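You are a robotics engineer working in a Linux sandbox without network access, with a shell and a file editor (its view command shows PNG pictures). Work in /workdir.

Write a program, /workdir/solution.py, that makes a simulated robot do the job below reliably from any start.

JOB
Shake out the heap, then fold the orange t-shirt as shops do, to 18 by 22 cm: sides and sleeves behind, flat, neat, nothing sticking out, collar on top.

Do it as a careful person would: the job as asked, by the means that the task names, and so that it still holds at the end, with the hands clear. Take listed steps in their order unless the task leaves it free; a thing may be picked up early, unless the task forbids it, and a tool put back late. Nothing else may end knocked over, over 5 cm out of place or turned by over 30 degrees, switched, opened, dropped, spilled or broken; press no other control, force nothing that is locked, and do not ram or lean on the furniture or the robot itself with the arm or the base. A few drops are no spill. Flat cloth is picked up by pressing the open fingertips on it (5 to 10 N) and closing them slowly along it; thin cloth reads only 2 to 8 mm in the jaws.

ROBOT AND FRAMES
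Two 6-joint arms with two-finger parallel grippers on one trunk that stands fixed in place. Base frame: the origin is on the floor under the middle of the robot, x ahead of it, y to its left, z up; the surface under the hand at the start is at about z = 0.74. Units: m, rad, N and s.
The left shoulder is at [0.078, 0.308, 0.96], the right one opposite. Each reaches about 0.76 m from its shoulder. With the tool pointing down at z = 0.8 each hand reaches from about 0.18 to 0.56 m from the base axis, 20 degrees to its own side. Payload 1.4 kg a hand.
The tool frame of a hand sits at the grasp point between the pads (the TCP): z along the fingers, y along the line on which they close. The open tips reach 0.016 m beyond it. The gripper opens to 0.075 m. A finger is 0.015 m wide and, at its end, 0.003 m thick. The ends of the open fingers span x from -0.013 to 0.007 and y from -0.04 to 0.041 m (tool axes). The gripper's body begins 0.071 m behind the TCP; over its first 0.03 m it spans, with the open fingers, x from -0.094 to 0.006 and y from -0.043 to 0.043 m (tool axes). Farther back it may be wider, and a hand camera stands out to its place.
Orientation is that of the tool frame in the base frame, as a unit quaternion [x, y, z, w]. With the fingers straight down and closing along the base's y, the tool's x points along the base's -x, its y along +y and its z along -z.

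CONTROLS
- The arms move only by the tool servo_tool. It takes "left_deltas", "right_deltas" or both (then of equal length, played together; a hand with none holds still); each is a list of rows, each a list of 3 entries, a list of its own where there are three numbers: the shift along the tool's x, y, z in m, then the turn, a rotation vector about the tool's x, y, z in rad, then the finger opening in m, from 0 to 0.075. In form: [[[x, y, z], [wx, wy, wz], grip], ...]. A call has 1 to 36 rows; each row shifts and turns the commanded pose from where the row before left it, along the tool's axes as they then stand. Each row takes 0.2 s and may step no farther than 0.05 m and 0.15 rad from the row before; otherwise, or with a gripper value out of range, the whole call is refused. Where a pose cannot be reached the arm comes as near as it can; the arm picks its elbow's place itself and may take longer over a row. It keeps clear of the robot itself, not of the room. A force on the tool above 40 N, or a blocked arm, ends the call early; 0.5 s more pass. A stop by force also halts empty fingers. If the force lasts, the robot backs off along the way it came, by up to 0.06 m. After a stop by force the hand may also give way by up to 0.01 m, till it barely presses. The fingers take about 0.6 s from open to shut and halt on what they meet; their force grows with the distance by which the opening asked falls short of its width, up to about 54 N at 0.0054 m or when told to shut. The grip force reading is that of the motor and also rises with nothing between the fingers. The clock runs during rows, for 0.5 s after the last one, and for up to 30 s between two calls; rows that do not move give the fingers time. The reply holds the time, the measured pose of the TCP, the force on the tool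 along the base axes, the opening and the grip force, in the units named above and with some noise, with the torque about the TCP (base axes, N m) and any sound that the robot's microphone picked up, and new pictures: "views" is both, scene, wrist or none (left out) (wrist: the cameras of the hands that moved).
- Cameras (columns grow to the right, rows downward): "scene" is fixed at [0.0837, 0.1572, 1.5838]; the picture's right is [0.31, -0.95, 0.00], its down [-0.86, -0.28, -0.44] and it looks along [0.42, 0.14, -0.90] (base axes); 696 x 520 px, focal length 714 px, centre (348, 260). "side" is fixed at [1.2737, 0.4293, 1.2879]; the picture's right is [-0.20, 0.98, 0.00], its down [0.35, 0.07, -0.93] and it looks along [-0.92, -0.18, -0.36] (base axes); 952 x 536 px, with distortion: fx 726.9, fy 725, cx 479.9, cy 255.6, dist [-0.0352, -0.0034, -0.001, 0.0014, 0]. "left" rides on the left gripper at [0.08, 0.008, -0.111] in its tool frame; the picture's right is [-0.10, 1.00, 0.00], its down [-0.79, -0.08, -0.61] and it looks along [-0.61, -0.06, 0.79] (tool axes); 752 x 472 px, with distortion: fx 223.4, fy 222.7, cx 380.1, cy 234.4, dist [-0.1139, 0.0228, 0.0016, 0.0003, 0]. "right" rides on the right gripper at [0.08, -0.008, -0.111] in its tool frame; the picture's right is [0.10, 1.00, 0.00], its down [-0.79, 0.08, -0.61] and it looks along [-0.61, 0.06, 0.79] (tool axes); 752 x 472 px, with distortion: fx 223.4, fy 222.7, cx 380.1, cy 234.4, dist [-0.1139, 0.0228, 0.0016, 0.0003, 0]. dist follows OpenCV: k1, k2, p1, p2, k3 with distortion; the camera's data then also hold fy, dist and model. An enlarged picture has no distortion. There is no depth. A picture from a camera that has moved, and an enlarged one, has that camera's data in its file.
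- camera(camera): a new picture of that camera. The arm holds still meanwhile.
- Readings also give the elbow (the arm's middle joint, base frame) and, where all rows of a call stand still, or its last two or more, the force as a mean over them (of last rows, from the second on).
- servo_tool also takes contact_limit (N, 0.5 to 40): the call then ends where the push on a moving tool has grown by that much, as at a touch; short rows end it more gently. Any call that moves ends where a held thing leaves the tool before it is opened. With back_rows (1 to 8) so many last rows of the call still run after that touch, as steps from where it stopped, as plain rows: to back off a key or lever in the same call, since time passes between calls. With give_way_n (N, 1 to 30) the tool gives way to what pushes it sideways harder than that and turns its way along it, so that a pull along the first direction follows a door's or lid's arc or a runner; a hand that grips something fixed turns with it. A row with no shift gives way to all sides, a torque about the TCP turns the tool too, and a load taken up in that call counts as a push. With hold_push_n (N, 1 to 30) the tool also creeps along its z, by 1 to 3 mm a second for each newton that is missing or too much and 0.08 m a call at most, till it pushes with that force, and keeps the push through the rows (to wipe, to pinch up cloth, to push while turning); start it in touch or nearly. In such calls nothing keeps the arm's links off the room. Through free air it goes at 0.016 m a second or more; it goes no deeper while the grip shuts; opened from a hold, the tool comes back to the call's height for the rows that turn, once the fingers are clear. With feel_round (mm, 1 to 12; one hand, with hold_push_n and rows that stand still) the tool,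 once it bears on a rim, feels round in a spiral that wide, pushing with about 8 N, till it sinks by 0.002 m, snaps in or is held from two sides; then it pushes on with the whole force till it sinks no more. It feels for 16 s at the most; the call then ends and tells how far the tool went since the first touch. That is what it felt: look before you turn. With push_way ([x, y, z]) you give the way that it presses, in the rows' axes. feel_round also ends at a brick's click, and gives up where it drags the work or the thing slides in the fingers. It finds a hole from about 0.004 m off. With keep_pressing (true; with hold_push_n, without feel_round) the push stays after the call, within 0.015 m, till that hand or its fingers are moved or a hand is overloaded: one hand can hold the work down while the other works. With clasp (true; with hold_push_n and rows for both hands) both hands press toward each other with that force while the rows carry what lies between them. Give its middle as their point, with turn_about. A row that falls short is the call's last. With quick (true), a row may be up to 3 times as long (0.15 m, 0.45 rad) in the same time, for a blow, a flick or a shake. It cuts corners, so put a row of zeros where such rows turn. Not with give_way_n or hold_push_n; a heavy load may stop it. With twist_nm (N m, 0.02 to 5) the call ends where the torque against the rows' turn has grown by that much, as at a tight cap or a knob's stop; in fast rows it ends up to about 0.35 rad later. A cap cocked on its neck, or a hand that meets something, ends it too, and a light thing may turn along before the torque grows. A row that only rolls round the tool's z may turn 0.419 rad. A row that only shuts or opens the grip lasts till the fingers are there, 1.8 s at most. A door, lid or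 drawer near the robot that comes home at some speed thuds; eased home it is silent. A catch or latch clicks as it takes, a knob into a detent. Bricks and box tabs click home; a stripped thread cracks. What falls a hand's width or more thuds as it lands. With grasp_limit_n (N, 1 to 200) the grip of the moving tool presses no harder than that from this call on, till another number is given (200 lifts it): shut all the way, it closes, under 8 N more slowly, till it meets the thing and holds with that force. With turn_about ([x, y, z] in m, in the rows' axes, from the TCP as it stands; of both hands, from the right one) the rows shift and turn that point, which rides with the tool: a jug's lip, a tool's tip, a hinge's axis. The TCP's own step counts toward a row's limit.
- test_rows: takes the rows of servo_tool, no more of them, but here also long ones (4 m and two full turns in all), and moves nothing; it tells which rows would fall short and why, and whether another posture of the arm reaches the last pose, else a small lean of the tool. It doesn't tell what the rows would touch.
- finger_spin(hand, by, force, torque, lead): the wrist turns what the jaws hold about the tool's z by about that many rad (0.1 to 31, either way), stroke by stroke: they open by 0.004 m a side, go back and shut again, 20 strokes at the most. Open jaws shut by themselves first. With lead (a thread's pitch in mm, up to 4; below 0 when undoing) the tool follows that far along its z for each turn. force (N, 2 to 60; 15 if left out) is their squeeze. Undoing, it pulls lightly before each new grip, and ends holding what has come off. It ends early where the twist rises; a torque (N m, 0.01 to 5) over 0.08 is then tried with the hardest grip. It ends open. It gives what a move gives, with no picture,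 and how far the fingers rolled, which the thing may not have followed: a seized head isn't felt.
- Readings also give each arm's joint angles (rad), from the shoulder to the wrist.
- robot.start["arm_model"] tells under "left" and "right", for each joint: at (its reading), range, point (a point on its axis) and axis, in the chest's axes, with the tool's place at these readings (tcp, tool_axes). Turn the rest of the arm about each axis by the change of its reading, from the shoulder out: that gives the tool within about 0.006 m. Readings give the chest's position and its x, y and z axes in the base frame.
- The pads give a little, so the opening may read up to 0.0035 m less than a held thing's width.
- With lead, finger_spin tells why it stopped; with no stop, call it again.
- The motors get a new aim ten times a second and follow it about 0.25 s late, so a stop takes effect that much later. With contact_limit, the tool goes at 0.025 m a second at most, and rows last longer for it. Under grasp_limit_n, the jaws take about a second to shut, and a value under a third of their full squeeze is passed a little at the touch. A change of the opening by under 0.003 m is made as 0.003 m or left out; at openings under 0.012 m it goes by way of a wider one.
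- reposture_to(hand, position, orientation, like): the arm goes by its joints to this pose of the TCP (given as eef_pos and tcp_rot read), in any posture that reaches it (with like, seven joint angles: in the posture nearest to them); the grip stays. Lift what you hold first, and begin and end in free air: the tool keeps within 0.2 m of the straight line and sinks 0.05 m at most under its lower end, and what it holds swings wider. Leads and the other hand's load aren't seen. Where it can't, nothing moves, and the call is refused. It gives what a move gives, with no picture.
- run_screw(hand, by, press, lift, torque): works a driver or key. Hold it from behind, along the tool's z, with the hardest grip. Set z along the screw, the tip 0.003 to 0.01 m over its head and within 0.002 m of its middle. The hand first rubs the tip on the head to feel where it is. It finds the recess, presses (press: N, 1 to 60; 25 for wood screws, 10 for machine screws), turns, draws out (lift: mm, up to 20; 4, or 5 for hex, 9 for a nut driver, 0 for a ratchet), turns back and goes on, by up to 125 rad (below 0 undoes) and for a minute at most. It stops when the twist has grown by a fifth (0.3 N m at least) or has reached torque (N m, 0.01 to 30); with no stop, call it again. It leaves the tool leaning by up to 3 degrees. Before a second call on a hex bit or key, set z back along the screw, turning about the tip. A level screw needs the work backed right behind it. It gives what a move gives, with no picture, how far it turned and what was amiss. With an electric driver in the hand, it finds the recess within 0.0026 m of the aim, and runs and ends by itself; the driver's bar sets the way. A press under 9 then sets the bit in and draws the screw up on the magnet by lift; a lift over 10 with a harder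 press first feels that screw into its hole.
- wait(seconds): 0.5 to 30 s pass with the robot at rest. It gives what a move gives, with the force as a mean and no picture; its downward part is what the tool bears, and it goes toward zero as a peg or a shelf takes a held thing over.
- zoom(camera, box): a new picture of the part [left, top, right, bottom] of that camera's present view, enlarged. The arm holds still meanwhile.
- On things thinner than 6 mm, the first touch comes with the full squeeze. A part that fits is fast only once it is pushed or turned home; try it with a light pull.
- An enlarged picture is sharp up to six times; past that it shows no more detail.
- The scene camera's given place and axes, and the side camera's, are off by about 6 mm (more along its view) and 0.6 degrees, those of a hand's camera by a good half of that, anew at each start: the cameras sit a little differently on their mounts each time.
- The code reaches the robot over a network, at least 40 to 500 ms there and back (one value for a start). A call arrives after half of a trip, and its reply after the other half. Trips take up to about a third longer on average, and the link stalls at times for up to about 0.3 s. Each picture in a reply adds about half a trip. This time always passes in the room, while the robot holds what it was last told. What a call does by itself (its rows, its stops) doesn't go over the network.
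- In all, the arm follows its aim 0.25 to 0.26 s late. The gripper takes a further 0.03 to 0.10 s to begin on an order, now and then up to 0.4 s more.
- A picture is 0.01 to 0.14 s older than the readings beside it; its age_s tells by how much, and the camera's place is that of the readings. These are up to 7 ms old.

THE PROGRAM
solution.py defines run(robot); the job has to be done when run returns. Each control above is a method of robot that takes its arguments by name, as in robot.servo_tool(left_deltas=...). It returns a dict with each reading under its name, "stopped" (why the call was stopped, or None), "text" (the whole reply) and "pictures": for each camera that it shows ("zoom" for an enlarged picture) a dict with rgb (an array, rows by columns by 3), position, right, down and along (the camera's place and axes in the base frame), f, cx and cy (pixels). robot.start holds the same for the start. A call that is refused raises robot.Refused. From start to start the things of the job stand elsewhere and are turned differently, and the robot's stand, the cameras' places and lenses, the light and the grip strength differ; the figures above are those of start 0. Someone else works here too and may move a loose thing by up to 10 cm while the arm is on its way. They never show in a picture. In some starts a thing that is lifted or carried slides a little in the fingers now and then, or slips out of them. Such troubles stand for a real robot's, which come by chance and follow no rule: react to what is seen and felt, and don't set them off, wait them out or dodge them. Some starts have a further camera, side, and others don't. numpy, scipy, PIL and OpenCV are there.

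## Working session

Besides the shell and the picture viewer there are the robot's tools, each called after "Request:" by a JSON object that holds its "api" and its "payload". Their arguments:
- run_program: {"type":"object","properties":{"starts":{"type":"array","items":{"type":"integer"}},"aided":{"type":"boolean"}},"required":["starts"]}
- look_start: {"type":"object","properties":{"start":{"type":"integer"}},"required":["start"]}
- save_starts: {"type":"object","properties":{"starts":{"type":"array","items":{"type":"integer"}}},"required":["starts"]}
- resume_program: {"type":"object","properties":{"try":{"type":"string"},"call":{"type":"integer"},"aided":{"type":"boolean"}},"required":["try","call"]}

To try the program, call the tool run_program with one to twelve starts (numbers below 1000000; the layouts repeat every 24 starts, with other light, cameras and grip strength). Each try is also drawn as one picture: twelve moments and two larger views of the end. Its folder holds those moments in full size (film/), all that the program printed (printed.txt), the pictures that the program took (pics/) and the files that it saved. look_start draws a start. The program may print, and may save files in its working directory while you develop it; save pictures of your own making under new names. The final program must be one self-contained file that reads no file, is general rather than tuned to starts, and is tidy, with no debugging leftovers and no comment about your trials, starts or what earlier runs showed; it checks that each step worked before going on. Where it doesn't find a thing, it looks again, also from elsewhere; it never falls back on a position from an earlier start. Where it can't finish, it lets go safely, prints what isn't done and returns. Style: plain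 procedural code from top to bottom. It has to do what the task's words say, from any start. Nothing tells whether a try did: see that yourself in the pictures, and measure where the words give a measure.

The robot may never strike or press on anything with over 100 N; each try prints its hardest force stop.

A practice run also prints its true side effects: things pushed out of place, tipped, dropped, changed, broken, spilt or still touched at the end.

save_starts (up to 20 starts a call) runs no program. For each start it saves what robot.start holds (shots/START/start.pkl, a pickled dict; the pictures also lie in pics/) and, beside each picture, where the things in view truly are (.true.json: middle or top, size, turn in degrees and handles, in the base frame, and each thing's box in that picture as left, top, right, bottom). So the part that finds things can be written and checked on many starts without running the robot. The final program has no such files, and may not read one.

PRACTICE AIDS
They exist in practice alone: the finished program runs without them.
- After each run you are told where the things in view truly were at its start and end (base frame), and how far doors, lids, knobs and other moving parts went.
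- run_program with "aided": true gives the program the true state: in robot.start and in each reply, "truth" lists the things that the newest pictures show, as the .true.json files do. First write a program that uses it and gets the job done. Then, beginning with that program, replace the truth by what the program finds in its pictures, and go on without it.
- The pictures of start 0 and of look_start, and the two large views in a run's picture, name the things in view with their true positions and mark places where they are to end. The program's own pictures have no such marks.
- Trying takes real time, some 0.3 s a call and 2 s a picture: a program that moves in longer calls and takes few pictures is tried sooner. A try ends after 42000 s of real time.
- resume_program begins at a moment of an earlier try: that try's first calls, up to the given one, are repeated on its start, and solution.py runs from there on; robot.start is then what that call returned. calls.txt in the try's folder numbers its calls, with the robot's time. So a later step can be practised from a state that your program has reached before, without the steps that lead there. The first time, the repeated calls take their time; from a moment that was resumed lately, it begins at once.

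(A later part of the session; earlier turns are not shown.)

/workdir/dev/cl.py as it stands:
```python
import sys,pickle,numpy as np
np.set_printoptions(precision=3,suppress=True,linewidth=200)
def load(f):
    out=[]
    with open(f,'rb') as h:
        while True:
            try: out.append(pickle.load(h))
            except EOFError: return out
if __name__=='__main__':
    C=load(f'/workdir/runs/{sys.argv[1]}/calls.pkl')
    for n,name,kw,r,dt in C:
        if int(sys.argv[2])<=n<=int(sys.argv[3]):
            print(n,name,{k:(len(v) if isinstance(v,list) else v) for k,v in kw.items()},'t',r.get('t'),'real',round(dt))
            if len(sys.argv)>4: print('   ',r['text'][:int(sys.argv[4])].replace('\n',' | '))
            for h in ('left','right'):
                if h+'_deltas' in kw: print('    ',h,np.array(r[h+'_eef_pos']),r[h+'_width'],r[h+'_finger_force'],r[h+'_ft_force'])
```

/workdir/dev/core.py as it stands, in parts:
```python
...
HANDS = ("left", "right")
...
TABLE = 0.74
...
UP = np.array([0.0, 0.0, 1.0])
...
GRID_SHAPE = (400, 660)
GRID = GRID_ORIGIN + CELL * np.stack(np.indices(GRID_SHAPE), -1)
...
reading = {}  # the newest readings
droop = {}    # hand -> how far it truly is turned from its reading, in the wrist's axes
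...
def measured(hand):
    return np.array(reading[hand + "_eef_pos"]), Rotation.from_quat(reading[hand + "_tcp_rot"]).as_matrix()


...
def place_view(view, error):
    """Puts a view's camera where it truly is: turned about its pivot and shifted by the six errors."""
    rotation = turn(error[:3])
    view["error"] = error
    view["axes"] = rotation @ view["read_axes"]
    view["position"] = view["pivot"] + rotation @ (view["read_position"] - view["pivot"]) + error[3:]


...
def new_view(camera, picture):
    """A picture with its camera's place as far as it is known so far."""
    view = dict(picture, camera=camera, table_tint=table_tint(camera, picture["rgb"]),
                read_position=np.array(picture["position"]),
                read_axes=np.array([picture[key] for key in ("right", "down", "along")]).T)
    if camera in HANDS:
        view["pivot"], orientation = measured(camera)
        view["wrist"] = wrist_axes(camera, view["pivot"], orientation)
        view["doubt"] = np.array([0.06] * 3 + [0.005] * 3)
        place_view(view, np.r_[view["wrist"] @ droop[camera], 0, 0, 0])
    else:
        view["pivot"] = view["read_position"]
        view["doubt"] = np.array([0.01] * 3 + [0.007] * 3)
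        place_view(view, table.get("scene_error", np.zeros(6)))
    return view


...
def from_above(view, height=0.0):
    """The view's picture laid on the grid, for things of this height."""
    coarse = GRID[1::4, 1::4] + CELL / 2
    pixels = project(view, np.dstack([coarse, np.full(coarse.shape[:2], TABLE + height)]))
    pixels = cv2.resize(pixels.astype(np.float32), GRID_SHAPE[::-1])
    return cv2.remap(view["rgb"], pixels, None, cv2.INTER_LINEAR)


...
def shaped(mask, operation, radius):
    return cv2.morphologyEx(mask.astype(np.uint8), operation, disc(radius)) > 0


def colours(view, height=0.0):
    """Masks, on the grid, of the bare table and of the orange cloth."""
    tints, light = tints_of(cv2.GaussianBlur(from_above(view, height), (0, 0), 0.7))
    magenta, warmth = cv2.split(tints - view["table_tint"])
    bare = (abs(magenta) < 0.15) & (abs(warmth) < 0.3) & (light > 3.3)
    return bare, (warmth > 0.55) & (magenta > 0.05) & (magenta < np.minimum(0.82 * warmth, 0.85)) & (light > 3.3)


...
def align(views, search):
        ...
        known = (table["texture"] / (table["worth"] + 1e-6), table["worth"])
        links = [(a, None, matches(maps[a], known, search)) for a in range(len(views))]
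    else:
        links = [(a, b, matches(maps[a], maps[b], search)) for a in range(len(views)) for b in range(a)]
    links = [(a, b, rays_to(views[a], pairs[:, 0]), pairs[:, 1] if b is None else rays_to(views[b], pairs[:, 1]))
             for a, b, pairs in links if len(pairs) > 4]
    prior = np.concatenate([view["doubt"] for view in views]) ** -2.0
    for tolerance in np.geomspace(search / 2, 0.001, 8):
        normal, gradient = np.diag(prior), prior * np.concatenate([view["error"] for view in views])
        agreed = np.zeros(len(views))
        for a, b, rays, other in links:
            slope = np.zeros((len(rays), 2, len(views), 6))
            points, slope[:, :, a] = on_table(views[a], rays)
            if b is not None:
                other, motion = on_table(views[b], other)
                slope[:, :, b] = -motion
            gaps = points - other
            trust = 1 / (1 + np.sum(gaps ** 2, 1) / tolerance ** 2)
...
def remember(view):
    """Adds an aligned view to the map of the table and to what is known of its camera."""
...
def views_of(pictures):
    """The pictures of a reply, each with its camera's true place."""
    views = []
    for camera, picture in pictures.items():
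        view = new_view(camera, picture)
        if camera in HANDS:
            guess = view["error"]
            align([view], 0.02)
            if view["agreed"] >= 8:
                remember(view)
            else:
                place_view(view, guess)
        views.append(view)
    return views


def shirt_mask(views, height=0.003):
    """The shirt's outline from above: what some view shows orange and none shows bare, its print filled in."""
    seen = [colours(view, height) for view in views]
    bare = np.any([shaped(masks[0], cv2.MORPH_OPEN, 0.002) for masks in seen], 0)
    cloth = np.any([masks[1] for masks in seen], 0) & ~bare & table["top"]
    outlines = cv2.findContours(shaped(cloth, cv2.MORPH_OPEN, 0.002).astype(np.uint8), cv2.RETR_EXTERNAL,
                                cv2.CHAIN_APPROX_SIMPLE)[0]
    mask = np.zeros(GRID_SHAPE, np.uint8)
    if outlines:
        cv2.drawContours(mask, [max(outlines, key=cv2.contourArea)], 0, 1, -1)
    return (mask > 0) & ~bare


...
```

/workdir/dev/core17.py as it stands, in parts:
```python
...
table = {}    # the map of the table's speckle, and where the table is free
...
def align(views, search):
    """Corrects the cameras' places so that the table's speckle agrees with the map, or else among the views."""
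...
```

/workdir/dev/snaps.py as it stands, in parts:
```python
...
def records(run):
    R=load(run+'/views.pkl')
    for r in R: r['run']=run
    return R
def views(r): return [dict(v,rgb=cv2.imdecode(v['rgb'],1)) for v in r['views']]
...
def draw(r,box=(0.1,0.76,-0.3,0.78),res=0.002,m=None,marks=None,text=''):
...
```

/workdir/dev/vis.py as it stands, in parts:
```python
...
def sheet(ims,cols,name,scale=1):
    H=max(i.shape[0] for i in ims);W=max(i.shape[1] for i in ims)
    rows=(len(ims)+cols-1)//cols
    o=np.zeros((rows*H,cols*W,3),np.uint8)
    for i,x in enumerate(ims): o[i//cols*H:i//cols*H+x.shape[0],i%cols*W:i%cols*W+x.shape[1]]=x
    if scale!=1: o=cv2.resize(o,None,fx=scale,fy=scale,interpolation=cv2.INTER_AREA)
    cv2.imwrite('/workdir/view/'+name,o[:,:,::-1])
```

View /workdir/view/a.png

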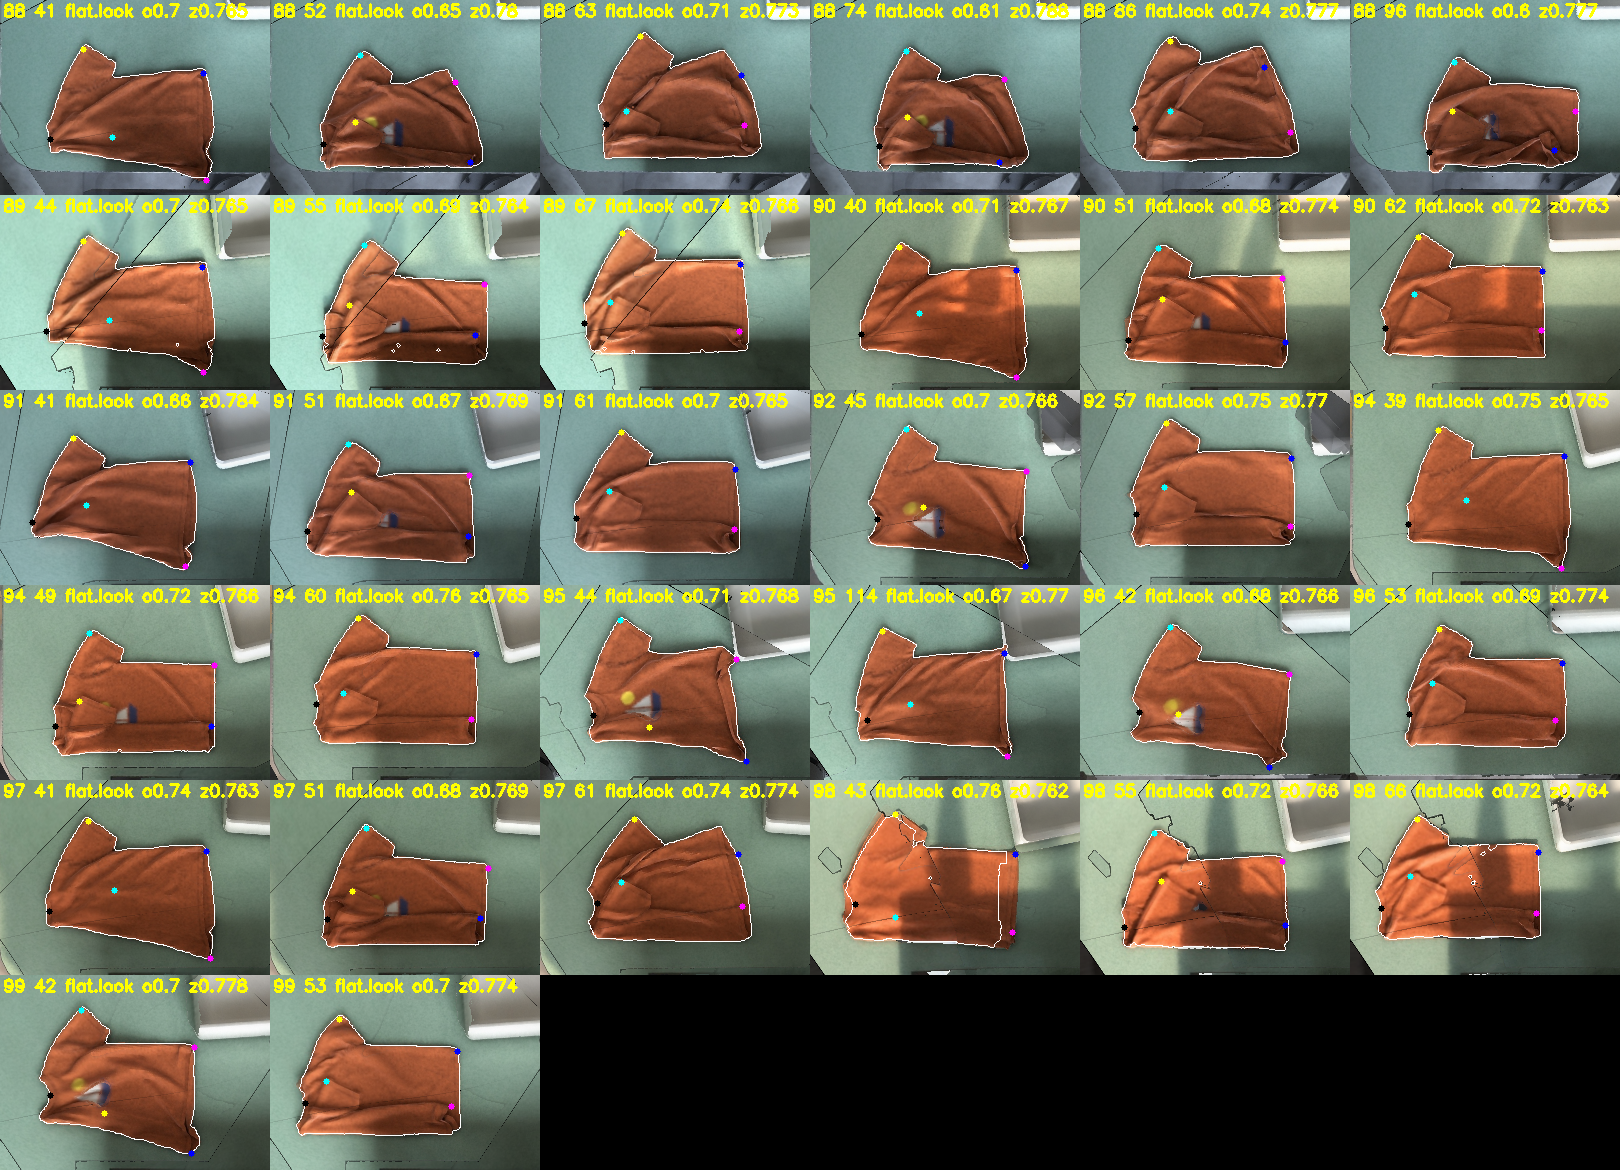

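```bash
cd /workdir; sed -n 1,200p runs/017_start98/log.txt | grep -E "^\[(2[5-9]|3[0-9]|4[0-9]) " | grep -E "agreed|look" | cut -c1-150; grep -h -B1 "END" runs/017_start*/log.txt | cut -c1-120; cd dev; cat > t13.py <<'E'
import pickle,numpy as np,core
from snaps import records,views
np.set_printoptions(precision=4,suppress=True,linewidth=200)
run='/workdir/runs/017_start98'
core.table.update(pickle.load(open(run+'/table.pkl','rb')))
for r in records(run):
    if 25<=r['n']<=55:
        print(r['n'],r['tag'],'droop R',r['state'][0]['right'],[(v['camera'],int(v.get('agreed',0))) for v in r['views']])
        if r['n']==43:
            for v in views(r):
                if v['camera']=='right':
                    print(v['error'])
                    for s in (0.05,0.014): core.align([v],s); print(s,v['agreed'],v['error'],v['wrist'].T@v['error'][:3])
E
python t13.py
```

```text
[31 t77.9]   pinch left [0.226 0.018] moved [-7.622 -4.164] agreed 9.0 shift [8.395 9.003 3.609]
[43 t108.4] flat look [101, 0, 0, 62, 0] area 0.1077 open 0.76 top 0.762 [0.463 0.152 0.755 0.255 0.16  0.742 0.296 0.474 0.741 0.569 0.474 0.741 0.32
[44 t111.8]   pinch left [0.431 0.582] moved [-13.089 -20.706] agreed 39.0 shift [ 2.889 -5.678 -6.662]
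[44 t111.8]   pinch right [0.405 0.2  ] moved [ -2.248 -44.212] agreed 4.0 shift [0.158 0.878 0.   ]
[45 t114.2]   pinch left [0.418 0.561] moved [-0.609 -0.963] agreed 73.0 shift [ 1.559 -3.829 -5.242]
[45 t114.2]   pinch right [0.403 0.156] moved [-0.406 -7.979] agreed 30.0 shift [-1.378 -0.197 -3.935]
[84 t206.1]   print [np.int64(226), np.int64(232), np.int64(0)]
[84 t206.1] END [0.184 0.208] 0.9226 True open 0.25 top 0.796 [ 0.406 -0.138  0.752  0.285 -0.124  0.744  0.387 -0.132  
--
[79 t207.6]   print [np.int64(242), np.int64(146), np.int64(0)]
[79 t207.6] END [0.187 0.2  ] 0.9175 True open 0.24 top 0.803 [ 0.362 -0.138  0.749  0.279 -0.116  0.746  0.376 -0.131  
--
[76 t213.5]   print [np.int64(260), np.int64(193), np.int64(10)]
[76 t213.5] END [0.194 0.207] 0.8571 True open 0.24 top 0.815 [ 0.372 -0.13   0.746  0.262 -0.098  0.744  0.355 -0.153  
--
[75 t175.2]   print [np.int64(357), np.int64(336), np.int64(0)]
[75 t175.2] END [0.186 0.202] 0.8966 True open 0.23 top 0.806 [ 0.372 -0.125  0.745  0.303 -0.114  0.755  0.396 -0.125  
--
[88 t249.1]   print [np.int64(435), np.int64(401), np.int64(0)]
[88 t249.1] END [0.25  0.194] 0.6786 True open 0.25 top 0.807 [ 0.35  -0.125  0.756  0.293 -0.115  0.746  0.384 -0.089  
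--
[75 t205.2]   print [np.int64(0), np.int64(195), np.int64(0)]
[75 t205.2] END [0.205 0.24 ] 0.6165 True open 0.24 top 0.807 [ 0.399 -0.134  0.755  0.292 -0.108  0.75   0.375 -0.138  
29 hem.look droop R [-0.0149 -0.0141 -0.0448] [('scene', 0), ('right', 20), ('left', 52)]
31 hem.pinch droop R [-0.0149 -0.0141 -0.0448] [('left', 9)]
43 flat.look droop R [-0.0183 -0.0137 -0.0447] [('right', 101), ('left', 0), ('scene', 0), ('right', 62), ('left', 0)]
[ 0.0192  0.0003  0.0379  0.0009  0.0005 -0.0016]
0.05 88.0 [ 0.019   0.0003  0.0373  0.0009  0.0005 -0.0016] [-0.0121 -0.0143 -0.0375]
0.014 52.0 [ 0.0195  0.0006  0.0372  0.001   0.0004 -0.0015] [-0.0126 -0.0145 -0.0373]
[ 0.0142 -0.0049  0.048   0.0002  0.002   0.0006]
0.05 53.0 [ 0.0151 -0.003   0.0483  0.0009  0.0017  0.0005] [-0.0204 -0.0131 -0.0446]
0.014 61.0 [ 0.0147 -0.0044  0.0476  0.0004  0.0019  0.0005] [-0.019  -0.0137 -0.0442]
44 turn.pinch droop R [-0.0183 -0.0137 -0.0447] [('right', 4), ('left', 39)]
45 turn.pinch droop R [-0.0101  0.0005 -0.0422] [('right', 30), ('left', 73)]
55 flat.look droop R [-0.0166 -0.0152 -0.0448] [('right', 57), ('left', 71), ('scene', 0), ('right', 63), ('left', 102)]
```

```bash
cd /workdir/dev; sed -i "s/=='right'/=='left'/; s/\['right'\],\[/['left'],[/; s/droop R/droop L/" t13.py; python t13.py; cat > t14.py <<'E'
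import pickle,numpy as np,core,glob
from snaps import records,views
np.set_printoptions(precision=3,suppress=True,linewidth=200)
for run in sorted(glob.glob('/workdir/runs/017_start*')):
    out=[]
    for r in records(run):
        for v in r['views']:
            if v['camera']!='scene' and v.get('agreed',0)<16: out.append((r['n'],r['tag'],v['camera'][0],int(v['agreed'])))
    print(run[-2:],out)
E
python t14.py
```

```text
29 hem.look droop L [ 0.0089  0.0365 -0.0369] [('scene', 0), ('right', 20), ('left', 52)]
31 hem.pinch droop L [-0.0351  0.0017 -0.0425] [('left', 9)]
43 flat.look droop L [-0.0351  0.0017 -0.0425] [('right', 101), ('left', 0), ('scene', 0), ('right', 62), ('left', 0)]
[0.0221 0.02   0.0464 0.     0.     0.    ]
0.05 77.0 [-0.0473  0.0266  0.0254  0.0025 -0.0045 -0.0031] [ 0.0172  0.0503 -0.0278]
0.014 89.0 [-0.0468  0.0265  0.0254  0.0024 -0.0046 -0.0032] [ 0.0169  0.0498 -0.0277]
[0.0076 0.0063 0.0543 0.     0.     0.    ]
0.05 84.0 [-0.0421  0.0331  0.0233 -0.0016 -0.0017 -0.0039] [ 0.007   0.049  -0.0309]
0.014 100.0 [-0.0418  0.033   0.0238 -0.0017 -0.0019 -0.0038] [ 0.0066  0.0488 -0.0312]
44 turn.pinch droop L [-0.0114  0.0195 -0.0283] [('right', 4), ('left', 39)]
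45 turn.pinch droop L [-0.0023  0.03   -0.0287] [('right', 30), ('left', 73)]
55 flat.look droop L [ 0.0066  0.048  -0.0317] [('right', 57), ('left', 71), ('scene', 0), ('right', 63), ('left', 102)]
88 [(20, 'pair.pinch', 'r', 5), (87, 'turn.pinch', 'r', 15)]
89 [(21, 'pair.pinch', 'r', 10)]
90 [(82, 'half.over', 'r', 11), (82, 'half.over', 'l', 15)]
91 []
92 [(75, 'half.pinch', 'r', 8), (77, 'half.over', 'l', 0)]
93 []
94 [(67, 'drag.pinch', 'r', 7), (72, 'half.pinch', 'r', 0), (74, 'half.over', 'r', 15)]
95 [(45, 'turn.pinch', 'r', 0), (115, 'turn.pinch', 'r', 3)]
96 [(73, 'half.over', 'r', 0), (73, 'half.over', 'l', 12)]
97 []
98 [(31, 'hem.pinch', 'l', 9), (43, 'flat.look', 'l', 0), (43, 'flat.look', 'l', 0), (44, 'turn.pinch', 'r', 4), (86, 'half.over', 'r', 10), (86, 'half.over', 'l', 0)]
99 [(71, 'half.pinch', 'r', 15), (73, 'half.over', 'r', 3), (73, 'half.over', 'l', 12)]
```

```bash
cd /workdir; grep -h -E "STOPPED|SETBACK" runs/0*/log.txt | sed -E 's/^\[[^]]*\] //' | cut -c1-100 | sort | uniq -c | sort -rn | head -20; grep -l -E "holds no cloth|left the|leaves" runs/0*/log.txt; cat runs/017_start93/log.txt | sed -n '/^\[29 /,/^\[35 /p' | cut -c1-200; python dev/cl.py 017_start93 33 34 700
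```

```text
     50 SETBACK a hand fell short of its aim
     21 SETBACK the hands can't reach the cloth
     19 SETBACK the shirt doesn't come to lie flat
     14 SETBACK no cloth is where it was expected
     10 SETBACK left hand is empty
      7 SETBACK the shirt doesn't lie as it should
      4 STOPPED stopped in row 3 (left hand): the force on the tool passed its limit at 40 N (the readings a
      4 SETBACK neck hold
      3 SETBACK the shirt doesn't come to hang by its sleeves
      3 SETBACK stopped in row 3 (left hand): the force on the tool passed its limit at 40 N (the readings a
      3 SETBACK out of reach
      2 STOPPED stopped in row 6 (left hand): the force on the tool passed its limit at 40 N (the readings a
      2 SETBACK the shirt doesn't hang by a shoulder and the hem
      2 SETBACK the fingers catch no cloth
      2 SETBACK no cloth where it was expected
      1 STOPPED stopped in row 9 (right hand): the held thing left the tool; the commanded pose is now the m
      1 STOPPED stopped in row 7 (left hand): the force on the tool passed its limit at 40 N (the readings a
      1 STOPPED stopped in row 5 (left hand): the force on the tool passed its limit at 40 N (the readings a
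      1 STOPPED stopped in row 4 (left hand): the arm was blocked; the commanded pose is now the measured on
      1 STOPPED stopped in row 3 (right hand): the force on the tool passed its limit at 40 N (the readings 
runs/014_start60/log.txt
runs/014_start62/log.txt
runs/016_start87/log.txt
[29 t63.0] hem [(1, 0.007), (0, 0.041)] 0.2704 open 0.49 top 0.963 [ 0.464 -0.008  0.951  0.5    0.257  0.956  0.335  0.291  0.757  0.322 -0.049  0.747  0.284  0.117  0.754]
[31 t67.6]   pinch left [ 0.314 -0.034] moved [26.533 14.495] agreed 53.0 shift [-0.977 -3.438 -7.187]
[32 t70.6]   closed left bite 0.028 0.009 head -36 tilt 0.12 off 0 lag [ 3.121 -2.775 13.886] 6.2 w 0.0029 56.5
[33 t72.1] place [0.325 0.13 ] 89.9544 0.0001
[34 t72.1] SHORT 
[34 t73.0] SETBACK a hand fell short of its aim
[35 t73.0] SHORT 
33 servo_tool {'views': 'none', 'left_deltas': 3} t 72.1 real 43
    t: 72.1 | left_eef_pos: [0.3441, 0.0307, 0.8611] | left_tcp_rot: [0.295, 0.954, 0.007, 0.049] | left_ft_force: [0.5, 0.4, -0.8] | left_wrist_torque: [0.03, -0.07, 0.03] | left_width: 0.0027 | left_finger_force: 57.3 | left_joint angles: [0.764, 0.618, 0.0, 1.477, 0.965, 1.627, 0.164] | left_elbow: [0.185, 0.18, 1.1751] | right_eef_pos: [0.4996, -0.0001, 0.9643] | right_tcp_rot: [-0.598, 0.766, 0.088, 0.22] | right_ft_force: [-0.5, 0.5, 0.3] | right_wrist_torque: [0.03, -0.01, 0.02] | right_width: 0.0025 | right_finger_force: 56.9 | right_joint angles: [0.588, 0.834, 0.0, 0.731, 1.14, 1.368, -0.691] | right_elbow: [0.2388, -0.1798, 1.1369] | left joints allow a turn about the tool's z of: [2.269, 0.0] | chest position: [0.0002,
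     left [0.344 0.031 0.861] 0.0027 57.3 [0.5, 0.4, -0.8]
34 servo_tool {'views': 'none', 'left_deltas': 12, 'right_deltas': 12} t 73.0 real 15
    t: 73.0 | left_eef_pos: [0.3448, 0.0323, 0.8625] | left_tcp_rot: [0.294, 0.955, 0.007, 0.049] | left_ft_force: [0.2, -1.3, 0.0] | left_wrist_torque: [0.02, -0.03, 0.01] | left_width: 0.0027 | left_finger_force: 56.8 | left_joint angles: [0.761, 0.614, 0.0, 1.477, 0.969, 1.627, 0.161] | left_elbow: [0.1849, 0.1808, 1.176] | left hand out of reach, approached as far as the arm can: row 1 (row 1: the arm would meet the other arm; short by 0.047 m and 0.017 rad) | right_eef_pos: [0.4996, -0.0001, 0.9643] | right_tcp_rot: [-0.598, 0.766, 0.088, 0.22] | right_ft_force: [0.0, -0.3, -0.4] | right_wrist_torque: [0.04, -0.03, 0.02] | right_width: 0.0025 | right_finger_force: 56.5 | right_joint angles: [0.586, 0.834, 0.0, 0.731, 1.14
     left [0.345 0.032 0.863] 0.0027 56.8 [0.2, -1.3, 0.0]
     right [ 0.5   -0.     0.964] 0.0025 56.5 [0.0, -0.3, -0.4]
```

```bash
cd /workdir; for r in 014_start60 014_start62 016_start87; do echo == $r; grep -B4 -m1 -E "holds no cloth|left the|leaves" runs/$r/log.txt | cut -c1-220; done; grep -B3 "left hand is empty" -r runs/0*/log.txt | cut -c1-170 | head -24; sed -n '/^\[114 /,$p' runs/017_start95/log.txt | cut -c1-200; python dev/cl.py 017_start95 118 119 600
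```

```text
== 014_start60
[53 t133.4]   closed left bite 0.042 -0.004 head -48 tilt 0.12 off 0 lag [ 7.778  5.074 38.106] 15.8 w 0.0008 52.8
[57 t145.0] tail2 look [0, 57] area 0.0499 open 0.34 top 0.845 [0.343 0.275 0.741 0.331 0.104 0.741 0.36  0.057 0.741 0.331 0.493 0.811 0.3   0.281 0.757]
[58 t147.5]   pinch right [0.368 0.037] moved [ 3.6 -0.4] agreed 68.0 shift [-0.364 -3.423 -3.783]
[59 t150.6]   closed right bite 0.034 -0.004 head 3 tilt 0.12 off 0 lag [-0.537  9.222 19.854] 5.9 w 0.0029 52.9
[60 t154.1] SETBACK the left hand holds no cloth
== 014_start62
[24 t58.9] pair [(3, 0.063), (1, 0.027)] 0.4779 [0.435 0.273] [ 0.313 -0.009] len 0.3076 [ 0.312 -0.006] False open 0.31 top 0.865 [ 0.371  0.005  0.754  0.473 -0.183  0.843  0.316  0.001  0.741  0.447  0.279  0.808  0.4
[24 t58.9]   -> {'left': (-1, -0.6)} True
[26 t63.1]   pinch left [ 0.313 -0.009] moved [-12. -18.] agreed 34.0 shift [ -1.295 -16.189  -5.88 ]
[27 t65.9]   closed left bite 0.032 -0.004 head -61 tilt 0.04 off 0 lag [ 1.282 -0.215 12.956] 6.2 w 0.0012 54.3
[28 t65.9] STOPPED stopped in row 12 (left hand): the held thing left the tool; the commanded pose is now the measured one
== 016_start87
[8 t23.5]   pinch left [0.345 0.411] moved [ 0.4 -0.4] agreed 105.0 shift [ 1.798  0.471 -1.423]
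[8 t23.5]   pinch right [0.369 0.033] moved [ 1.2 -0.8] agreed 73.0 shift [ 4.816 -5.226 -2.421]
[9 t26.9]   closed left bite 0.028 0.009 head 12 tilt 0.04 off 0 lag [ 2.41  -3.466 12.764] 8.3 w 0.0022 59.3
[9 t26.9]   closed right bite 0.028 0.009 head 0 tilt 0.04 off 0 lag [ 6.768  1.675 28.164] 8.7 w 0.001 38.1
[10 t26.9] STOPPED stopped in row 9 (right hand): the held thing left the tool; the commanded pose is now the measured one
runs/008_start24/log.txt-[11 t40.2] SETBACK a hand fell short of its aim
runs/008_start24/log.txt-[13 t45.0] setback [('scene', None), ('right', np.float64(85.0)), ('left', np.float64(105.0))] open 0.29 area 0.0424 top 0.819 [[0.345, 0.425, 0.
runs/008_start24/log.txt-[15 t50.0] heap [0.319 0.353] 0.0 [0.8, 0.1, 0.5]
runs/008_start24/log.txt:[15 t50.0] SETBACK left hand is empty
--
runs/008_start25/log.txt-[9 t27.1] SETBACK out of reach
runs/008_start25/log.txt-[11 t30.4] setback [('scene', None), ('right', np.float64(82.0)), ('left', np.float64(92.0))] open 0.25 area 0.0359 top 0.826 [[0.242, 0.314, 0.7
runs/008_start25/log.txt-[13 t35.8] heap [0.29  0.378] 0.0 [0.7, -0.4, 0.6]
runs/008_start25/log.txt:[13 t35.8] SETBACK left hand is empty
--
runs/008_start26/log.txt-[9 t27.5] SETBACK out of reach
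runs/008_start26/log.txt-[11 t30.9] setback [('scene', None), ('right', np.float64(92.0)), ('left', np.float64(115.0))] open 0.25 area 0.0356 top 0.825 [[0.256, 0.31, 0.7
runs/008_start26/log.txt-[13 t36.6] heap [0.291 0.378] 0.0 [-0.8, 0.5, 0.6]
runs/008_start26/log.txt:[13 t36.6] SETBACK left hand is empty
--
runs/008_start28/log.txt-[9 t31.8] SETBACK no cloth where it was expected
runs/008_start28/log.txt-[11 t35.1] setback [('scene', None), ('right', np.float64(69.0)), ('left', np.float64(118.0))] open 0.25 area 0.037 top 0.818 [[0.349, 0.412, 0.7
runs/008_start28/log.txt-[13 t40.5] heap [0.321 0.368] 0.0 [-0.2, 1.3, 0.4]
runs/008_start28/log.txt:[13 t40.5] SETBACK left hand is empty
--
runs/008_start29/log.txt-[32 t81.0]    left agreed 34.0 shift [8.055 9.682 1.18 ] lag [ 2.442 -0.5    0.   ]
runs/008_start29/log.txt-[33 t82.6]   pressed [('left', array([ 3.518,  0.632, 14.298]), np.float64(0.7569), [-4.8, 1.1, 25.2])]
runs/008_start29/log.txt-[34 t83.8]   closed [('left', 0.0, 38.4)]
runs/008_start29/log.txt:[34 t83.8] SETBACK left hand is empty
[114 t272.3] flat look [114, 104, 0, 61, 97] area 0.1008 open 0.67 top 0.77 [0.478 0.184 0.77  0.205 0.176 0.747 0.343 0.434 0.741 0.537 0.509 0.746 0.299 0.548 0.742]
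[114 t272.3]   print [np.int64(0), np.int64(0), np.int64(0), np.int64(0), np.int64(0)]
[114 t272.3] fit 0.0068 [0.337 0.154] 96 face_up False true -1.0
[114 t272.3]   profile [0.014 0.42 ] [-0.126 -0.098 -0.088 -0.081 -0.069 -0.056 -0.048  0.158  0.155  0.156  0.158  0.201  0.238  0.19 ]
[115 t275.6]   pinch left [0.396 0.568] moved [-0.746 -1.699] agreed 82.0 shift [ 3.092  1.872 -0.018]
[115 t275.6]   pinch right [0.429 0.188] moved [-1.259 12.645] agreed 3.0 shift [1.76  0.929 0.   ]
[117 t280.5]   closed left bite 0.028 0.009 head -24 tilt 0.04 off 3 lag [0.1 0.  0.1] 6.4 w 0.0022 53.9
[117 t280.5]   closed right bite 0.028 0.009 head 49 tilt 0.6 off 43 lag [ 0.4 -0.2  0.3] 7.1 w 0.0019 54.2
[117 t280.5]   T holds [array([0.085, 0.38 ]), array([0.082, 0.06 ])] edge 0.1545
[117 t280.5] place [0.31 0.17] 93.3921 0.01
[118 t283.4]   stretch 0.337 0.3223
[118 t283.4]   shake turn open 0.24 top 1.151 [0.479 0.214 1.067 0.395 0.172 0.852 0.344 0.465 0.802 0.488 0.509 1.044 0.358 0.543 1.048]
[119 t287.1] SETBACK a hand fell short of its aim
118 servo_tool {'views': 'none', 'left_deltas': 10, 'right_deltas': 10} t 283.4 real 37
    t: 283.4 | left_eef_pos: [0.3985, 0.5121, 1.1469] | left_tcp_rot: [0.193, 0.936, 0.18, 0.232] | left_ft_force: [-3.5, -1.1, -4.6] | left_wrist_torque: [-0.01, 0.01, 0.0] | left_width: 0.0022 | left_finger_force: 54.2 | left_joint angles: [-0.48, 0.229, 0.0, 0.969, 1.347, 1.557, -0.881] | left_elbow: [0.1309, 0.337, 1.217] | right_eef_pos: [0.4159, 0.1904, 1.1376] | right_tcp_rot: [-0.463, 0.725, 0.194, 0.472] | right_ft_force: [-1.2, -2.7, -2.8] | right_wrist_torque: [0.09, 0.01, -0.09] | right_width: 0.0019 | right_finger_force: 54.1 | right_joint angles: [0.955, 0.827, 0.0, 0.337, 0.906, 1.569, -0.182] | right_elbow: [0.18
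     left [0.399 0.512 1.147] 0.0022 54.2 [-3.5, -1.1, -4.6]
     right [0.416 0.19  1.138] 0.0019 54.1 [-1.2, -2.7, -2.8]
119 servo_tool {'views': 'none', 'quick': True, 'left_deltas': 9, 'right_deltas': 9} t 287.1 real 43
    t: 287.1 | left_eef_pos: [0.3961, 0.5107, 1.1478] | left_tcp_rot: [0.187, 0.915, 0.214, 0.287] | left_ft_force: [-2.7, -1.1, -5.3] | left_wrist_torque: [-0.01, 0.04, -0.05] | left_width: 0.0022 | left_finger_force: 54.1 | left_joint angles: [-0.489, 0.056, 0.0, 1.248, 1.107, 1.538, -0.878] | left_elbow: [0.0912, 0.316, 1.224] | right_eef_pos: [0.4101, 0.1904, 1.1244] | right_tcp_rot: [-0.455, 0.698, 0.206, 0.513] | right_ft_force: [-3.4, -5.3, -5.8] | right_wrist_torque: [0.16, 0.03, -0.05] | right_width: 0.0019 | right_finger_force: 53.9 | right_joint angles: [0.965, 0.539, 0.0, 0.986, 0.443, 1.576, -0.194] | right_elbow: [
     left [0.396 0.511 1.148] 0.0022 54.1 [-2.7, -1.1, -5.3]
     right [0.41  0.19  1.124] 0.0019 53.9 [-3.4, -5.3, -5.8]
```

```bash
cd /workdir; grep -h "closed" runs/01[5-7]*/log.txt | sed -E 's/.* w ([0-9.]+) .*/\1/' | sort -n | uniq -c | tr '\n' ' '; echo; python - <<'E'
import pickle,glob,numpy as np,re
np.set_printoptions(precision=3,suppress=True,linewidth=200)
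rows={}
for d in sorted(glob.glob('/workdir/runs/01[3-7]_start*')):
    n=int(d.split('start')[1]); s=pickle.load(open(d+'/start.pkl','rb'))
    b=[t for t in s['truth'] if 'basin' in t['name']]
    if not b: continue
    b=b[0]; a=np.radians(b['yaw']); R=np.array([[np.cos(a),np.sin(a)],[-np.sin(a),np.cos(a)]])
    c=np.array(b['centre'][:2])+np.array([[i,j] for i in(-1,1) for j in (-1,1)])*np.array(b['size'][:2])/2@R
    k=c[np.argmax(c[:,1]-c[:,0])]
    pl=[l.split('place')[1].strip() for l in open(d+'/log.txt') if '] place' in l][:3]
    rows.setdefault(n%24,[]).append((n,k,pl))
for k in sorted(rows): print(k,*rows[k][-1], [r[1] for r in rows[k][:-1]])
E
```

```text
      8 0.0       1 0.001       1 0.0014       5 0.0017       3 0.0018      11 0.0019      39 0.002      14 0.0021      40 0.0022      69 0.0023      33 0.0024      30 0.0025      23 0.0026      28 0.0027      15 0.0028      21 0.0029      16 0.003      30 0.0031      20 0.0032       8 0.0033      10 0.0034       5 0.0035       6 0.0036       7 0.0037       1 0.0039       3 0.004       1 0.0041       2 0.0043       1 0.0045       1 0.0046       2 0.005       1 0.0055       1 0.0066 
0 96 [0.529 0.166] ['[0.31 0.13] 89.9544 0.0001', '[0.33 0.13] 89.9544 0.0001'] [array([0.529, 0.166])]
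1 97 [0.521 0.103] ['[0.325 0.13 ] 89.9544 0.0001', '[0.31 0.13] 89.9544 0.0001', '[0.33 0.13] 89.9544 0.0001'] [array([0.521, 0.103])]
2 98 [0.463 0.149] ['[0.31 0.17] 89.9544 0.0041', '[0.31 0.15] 89.9544 0.0022', '[0.33 0.19] 89.9544 0.0061'] [array([0.463, 0.149]), array([0.463, 0.149])]
3 99 [0.489 0.176] ['[0.325 0.16 ] 89.9544 0.0184', '[0.33 0.2 ] 89.9544 0.0071'] [array([0.489, 0.176]), array([0.489, 0.176])]
4 76 [0.463 0.205] ['[0.335 0.16 ] 89.9544 0.054', '[0.33 0.23] 89.9544 0.0101', '[0.335 0.14 ] 89.9544 0.0231'] [array([0.463, 0.205])]
5 77 [0.498 0.226] ['[0.335 0.15 ] 93.3921 0.0259'] [array([0.498, 0.226])]
6 78 [0.472 0.133] ['[0.335 0.16 ] 89.9544 0.007', '[0.335 0.16 ] 89.9544 0.0061'] [array([0.472, 0.133])]
7 79 [0.465 0.248] ['[0.335 0.13 ] 96.8299 0.0879', '[0.33 0.25] 93.3921 0.0182'] [array([0.465, 0.248])]
8 80 [0.54  0.142] ['[0.335 0.13 ] 89.9544 0.0001', '[0.33 0.13] 89.9544 0.0001'] [array([0.54 , 0.142])]
9 81 [0.519 0.128] ['[0.335 0.13 ] 89.9544 0.0001'] [array([0.519, 0.128])]
10 82 [0.52  0.228] ['[0.335 0.15 ] 89.9544 0.0068', '[0.31 0.13] 89.9544 0.0001', '[0.33 0.14] 89.9544 0.0013'] [array([0.52 , 0.228])]
11 83 [0.469 0.149] ['[0.335 0.16 ] 89.9544 0.0182'] [array([0.469, 0.149])]
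12 60 [0.437 0.096] [] []
15 87 [0.467 0.133] ['[0.335 0.16 ] 88.2355 0.0061', '[0.335 0.16 ] 89.9544 0.0061'] [array([0.467, 0.133])]
17 89 [0.482 0.13 ] ['[0.325 0.13 ] 89.9544 0.0001', '[0.31 0.13] 89.9544 0.0001', '[0.33 0.13] 89.9544 0.0001'] [array([0.482, 0.13 ])]
18 90 [0.506 0.173] ['[0.31 0.13] 89.9544 0.0001', '[0.31 0.13] 89.9544 0.0001', '[0.33 0.17] 89.9544 0.0042'] []
19 91 [0.444 0.121] ['[0.325 0.16 ] 89.9544 0.0036', '[0.31 0.16] 89.9544 0.0031', '[0.33 0.17] 89.9544 0.0041'] [array([0.444, 0.121])]
20 92 [0.485 0.081] ['[0.31 0.13] 89.9544 0.0001', '[0.33 0.13] 89.9544 0.0001'] [array([0.485, 0.081])]
22 94 [0.448 0.075] ['[0.31 0.13] 89.9544 0.0001', '[0.31 0.13] 89.9544 0.0001', '[0.33 0.13] 89.9544 0.0001'] [array([0.448, 0.075])]
23 95 [0.455 0.173] ['[0.325 0.16 ] 93.3921 0.0511', '[0.325 0.16 ] 93.3921 0.0367', '[0.31 0.17] 93.3921 0.01'] [array([0.455, 0.173])]
```

```bash
cd /workdir/dev; cp core.py core27.py; cp hands.py hands27.py; cp job.py job27.py; python - <<'E'
import re
def sub(path, pairs):
    s=open(path).read()
    for a,b in pairs:
        assert s.count(a)==1,(path,a,s.count(a))
        s=s.replace(a,b)
    open(path,'w').write(s)
sub('core.py',[
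('''        view["doubt"] = np.array([0.06] * 3 + [0.005] * 3)
        place_view(view, np.r_[view["wrist"] @ droop[camera], 0, 0, 0])
''','''        view["doubt"] = np.array([0.025 if "texture" in table else 0.06] * 3 + [0.005] * 3)
        view["guess"] = np.r_[view["wrist"] @ droop[camera], 0, 0, 0]
'''),
('''        place_view(view, table.get("scene_error", np.zeros(6)))
    return view
''','''        view["guess"] = table.get("scene_error", np.zeros(6))
    place_view(view, view["guess"])
    return view


def arm_balls(hand):
    """Balls (x, y, z, radius) that cover an arm from its fingertips to its elbow."""
    position, orientation = measured(hand)
    gripper = position + np.array([(0, 0, 0.005), (-0.03, 0, -0.08), (-0.02, 0, -0.17)]) @ orientation.T
    joints = np.c_[np.vstack([gripper, gripper[2] + 0.07 * UP, reading[hand + "_elbow"]]), (0.015, 0.06, 0.08, 0.08, 0.07)]
    return np.concatenate([np.linspace(a, b, 6) for a, b in zip(joints, joints[1:])])


def hidden(view):
    """Where on the grid an arm may stand between the camera and the table."""
    coarse = GRID[2::4, 2::4]
    rays = np.dstack([coarse, np.full(coarse.shape[:2], TABLE)]) - view["position"]
    centres, radii = view["arms"][:, :3] - view["position"], view["arms"][:, 3]
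    ahead = rays @ centres.T / np.linalg.norm(rays, axis=2, keepdims=True)
    behind_ball = (ahead > 0) & (np.sum(centres ** 2, 1) - ahead ** 2 < radii ** 2)
    return cv2.resize(behind_ball.any(2).astype(np.uint8), GRID_SHAPE[::-1]) > 0
'''),
('''                read_position=np.array(picture["position"]),
''','''                arms=np.concatenate([arm_balls(hand) for hand in HANDS]), read_position=np.array(picture["position"]),
'''),
('''        normal, gradient = np.diag(prior), prior * np.concatenate([view["error"] for view in views])
''','''        normal, gradient = np.diag(prior), prior * np.concatenate([view["error"] - view["guess"] for view in views])
'''),
('''    views = []
    for camera, picture in pictures.items():
        view = new_view(camera, picture)
        if camera in HANDS:
            guess = view["error"]
            align([view], 0.02)
            if view["agreed"] >= 8:
                remember(view)
            else:
                place_view(view, guess)
        views.append(view)
    return views
''','''    views = [new_view(camera, picture) for camera, picture in pictures.items()]
    for view in (view for view in views if view["camera"] in HANDS):
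        for searches in ((0.02,), (0.05, 0.02)):
            place_view(view, view["guess"])
            for search in searches:
                align([view], search)
            if view["agreed"] >= 20:
                remember(view)
                break
        if view["agreed"] < 8:
            place_view(view, view["guess"])
    return views
'''),
('''    bare = np.any([shaped(masks[0], cv2.MORPH_OPEN, 0.002) for masks in seen], 0)
''','''    bare = np.any([shaped(masks[0] & ~hidden(view), cv2.MORPH_OPEN, 0.002) for view, masks in zip(views, seen)], 0)
'''),
])
E
cat > t15.py <<'E'
import sys,pickle,numpy as np,cv2,core
from snaps import records,views,draw
from cl import load
from vis import sheet
ims=[]; ms=[]
for run,n in (('017_start89',78),('017_start89',73),('017_start98',88),('017_start93',29)):
    d='/workdir/runs/'+run; core.table.update(pickle.load(open(d+'/table.pkl','rb')))
    r=[r for r in records(d) if r['n']==n][-1]; C={c[0]:c[3] for c in load(d+'/calls.pkl')}
    V=views(r)
    for k,v in enumerate(V):
        core.reading.update(C[n if k>=len(V)-3 else n-1]); v['arms']=np.concatenate([core.arm_balls(h) for h in core.HANDS])
    for v in V[-3:]:
        im=(255*(core.from_above(v)/255.)**0.6).astype(np.uint8); h=core.hidden(v); b=core.colours(v)[0]
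        im[b&h]=im[b&h]//2+np.array([0,0,120],np.uint8); im[~b&h]=im[~b&h]//2+np.array([100,0,100],np.uint8)
        ims.append(np.ascontiguousarray(im[330::-1,520:60:-1]))
    ims.append(draw(r,(0.04,0.702,-0.28,0.64),m=core.shirt_mask(V)))
sheet(ims,4,'a.png',0.85)
E
python t15.py
```

```text
(no output)
```

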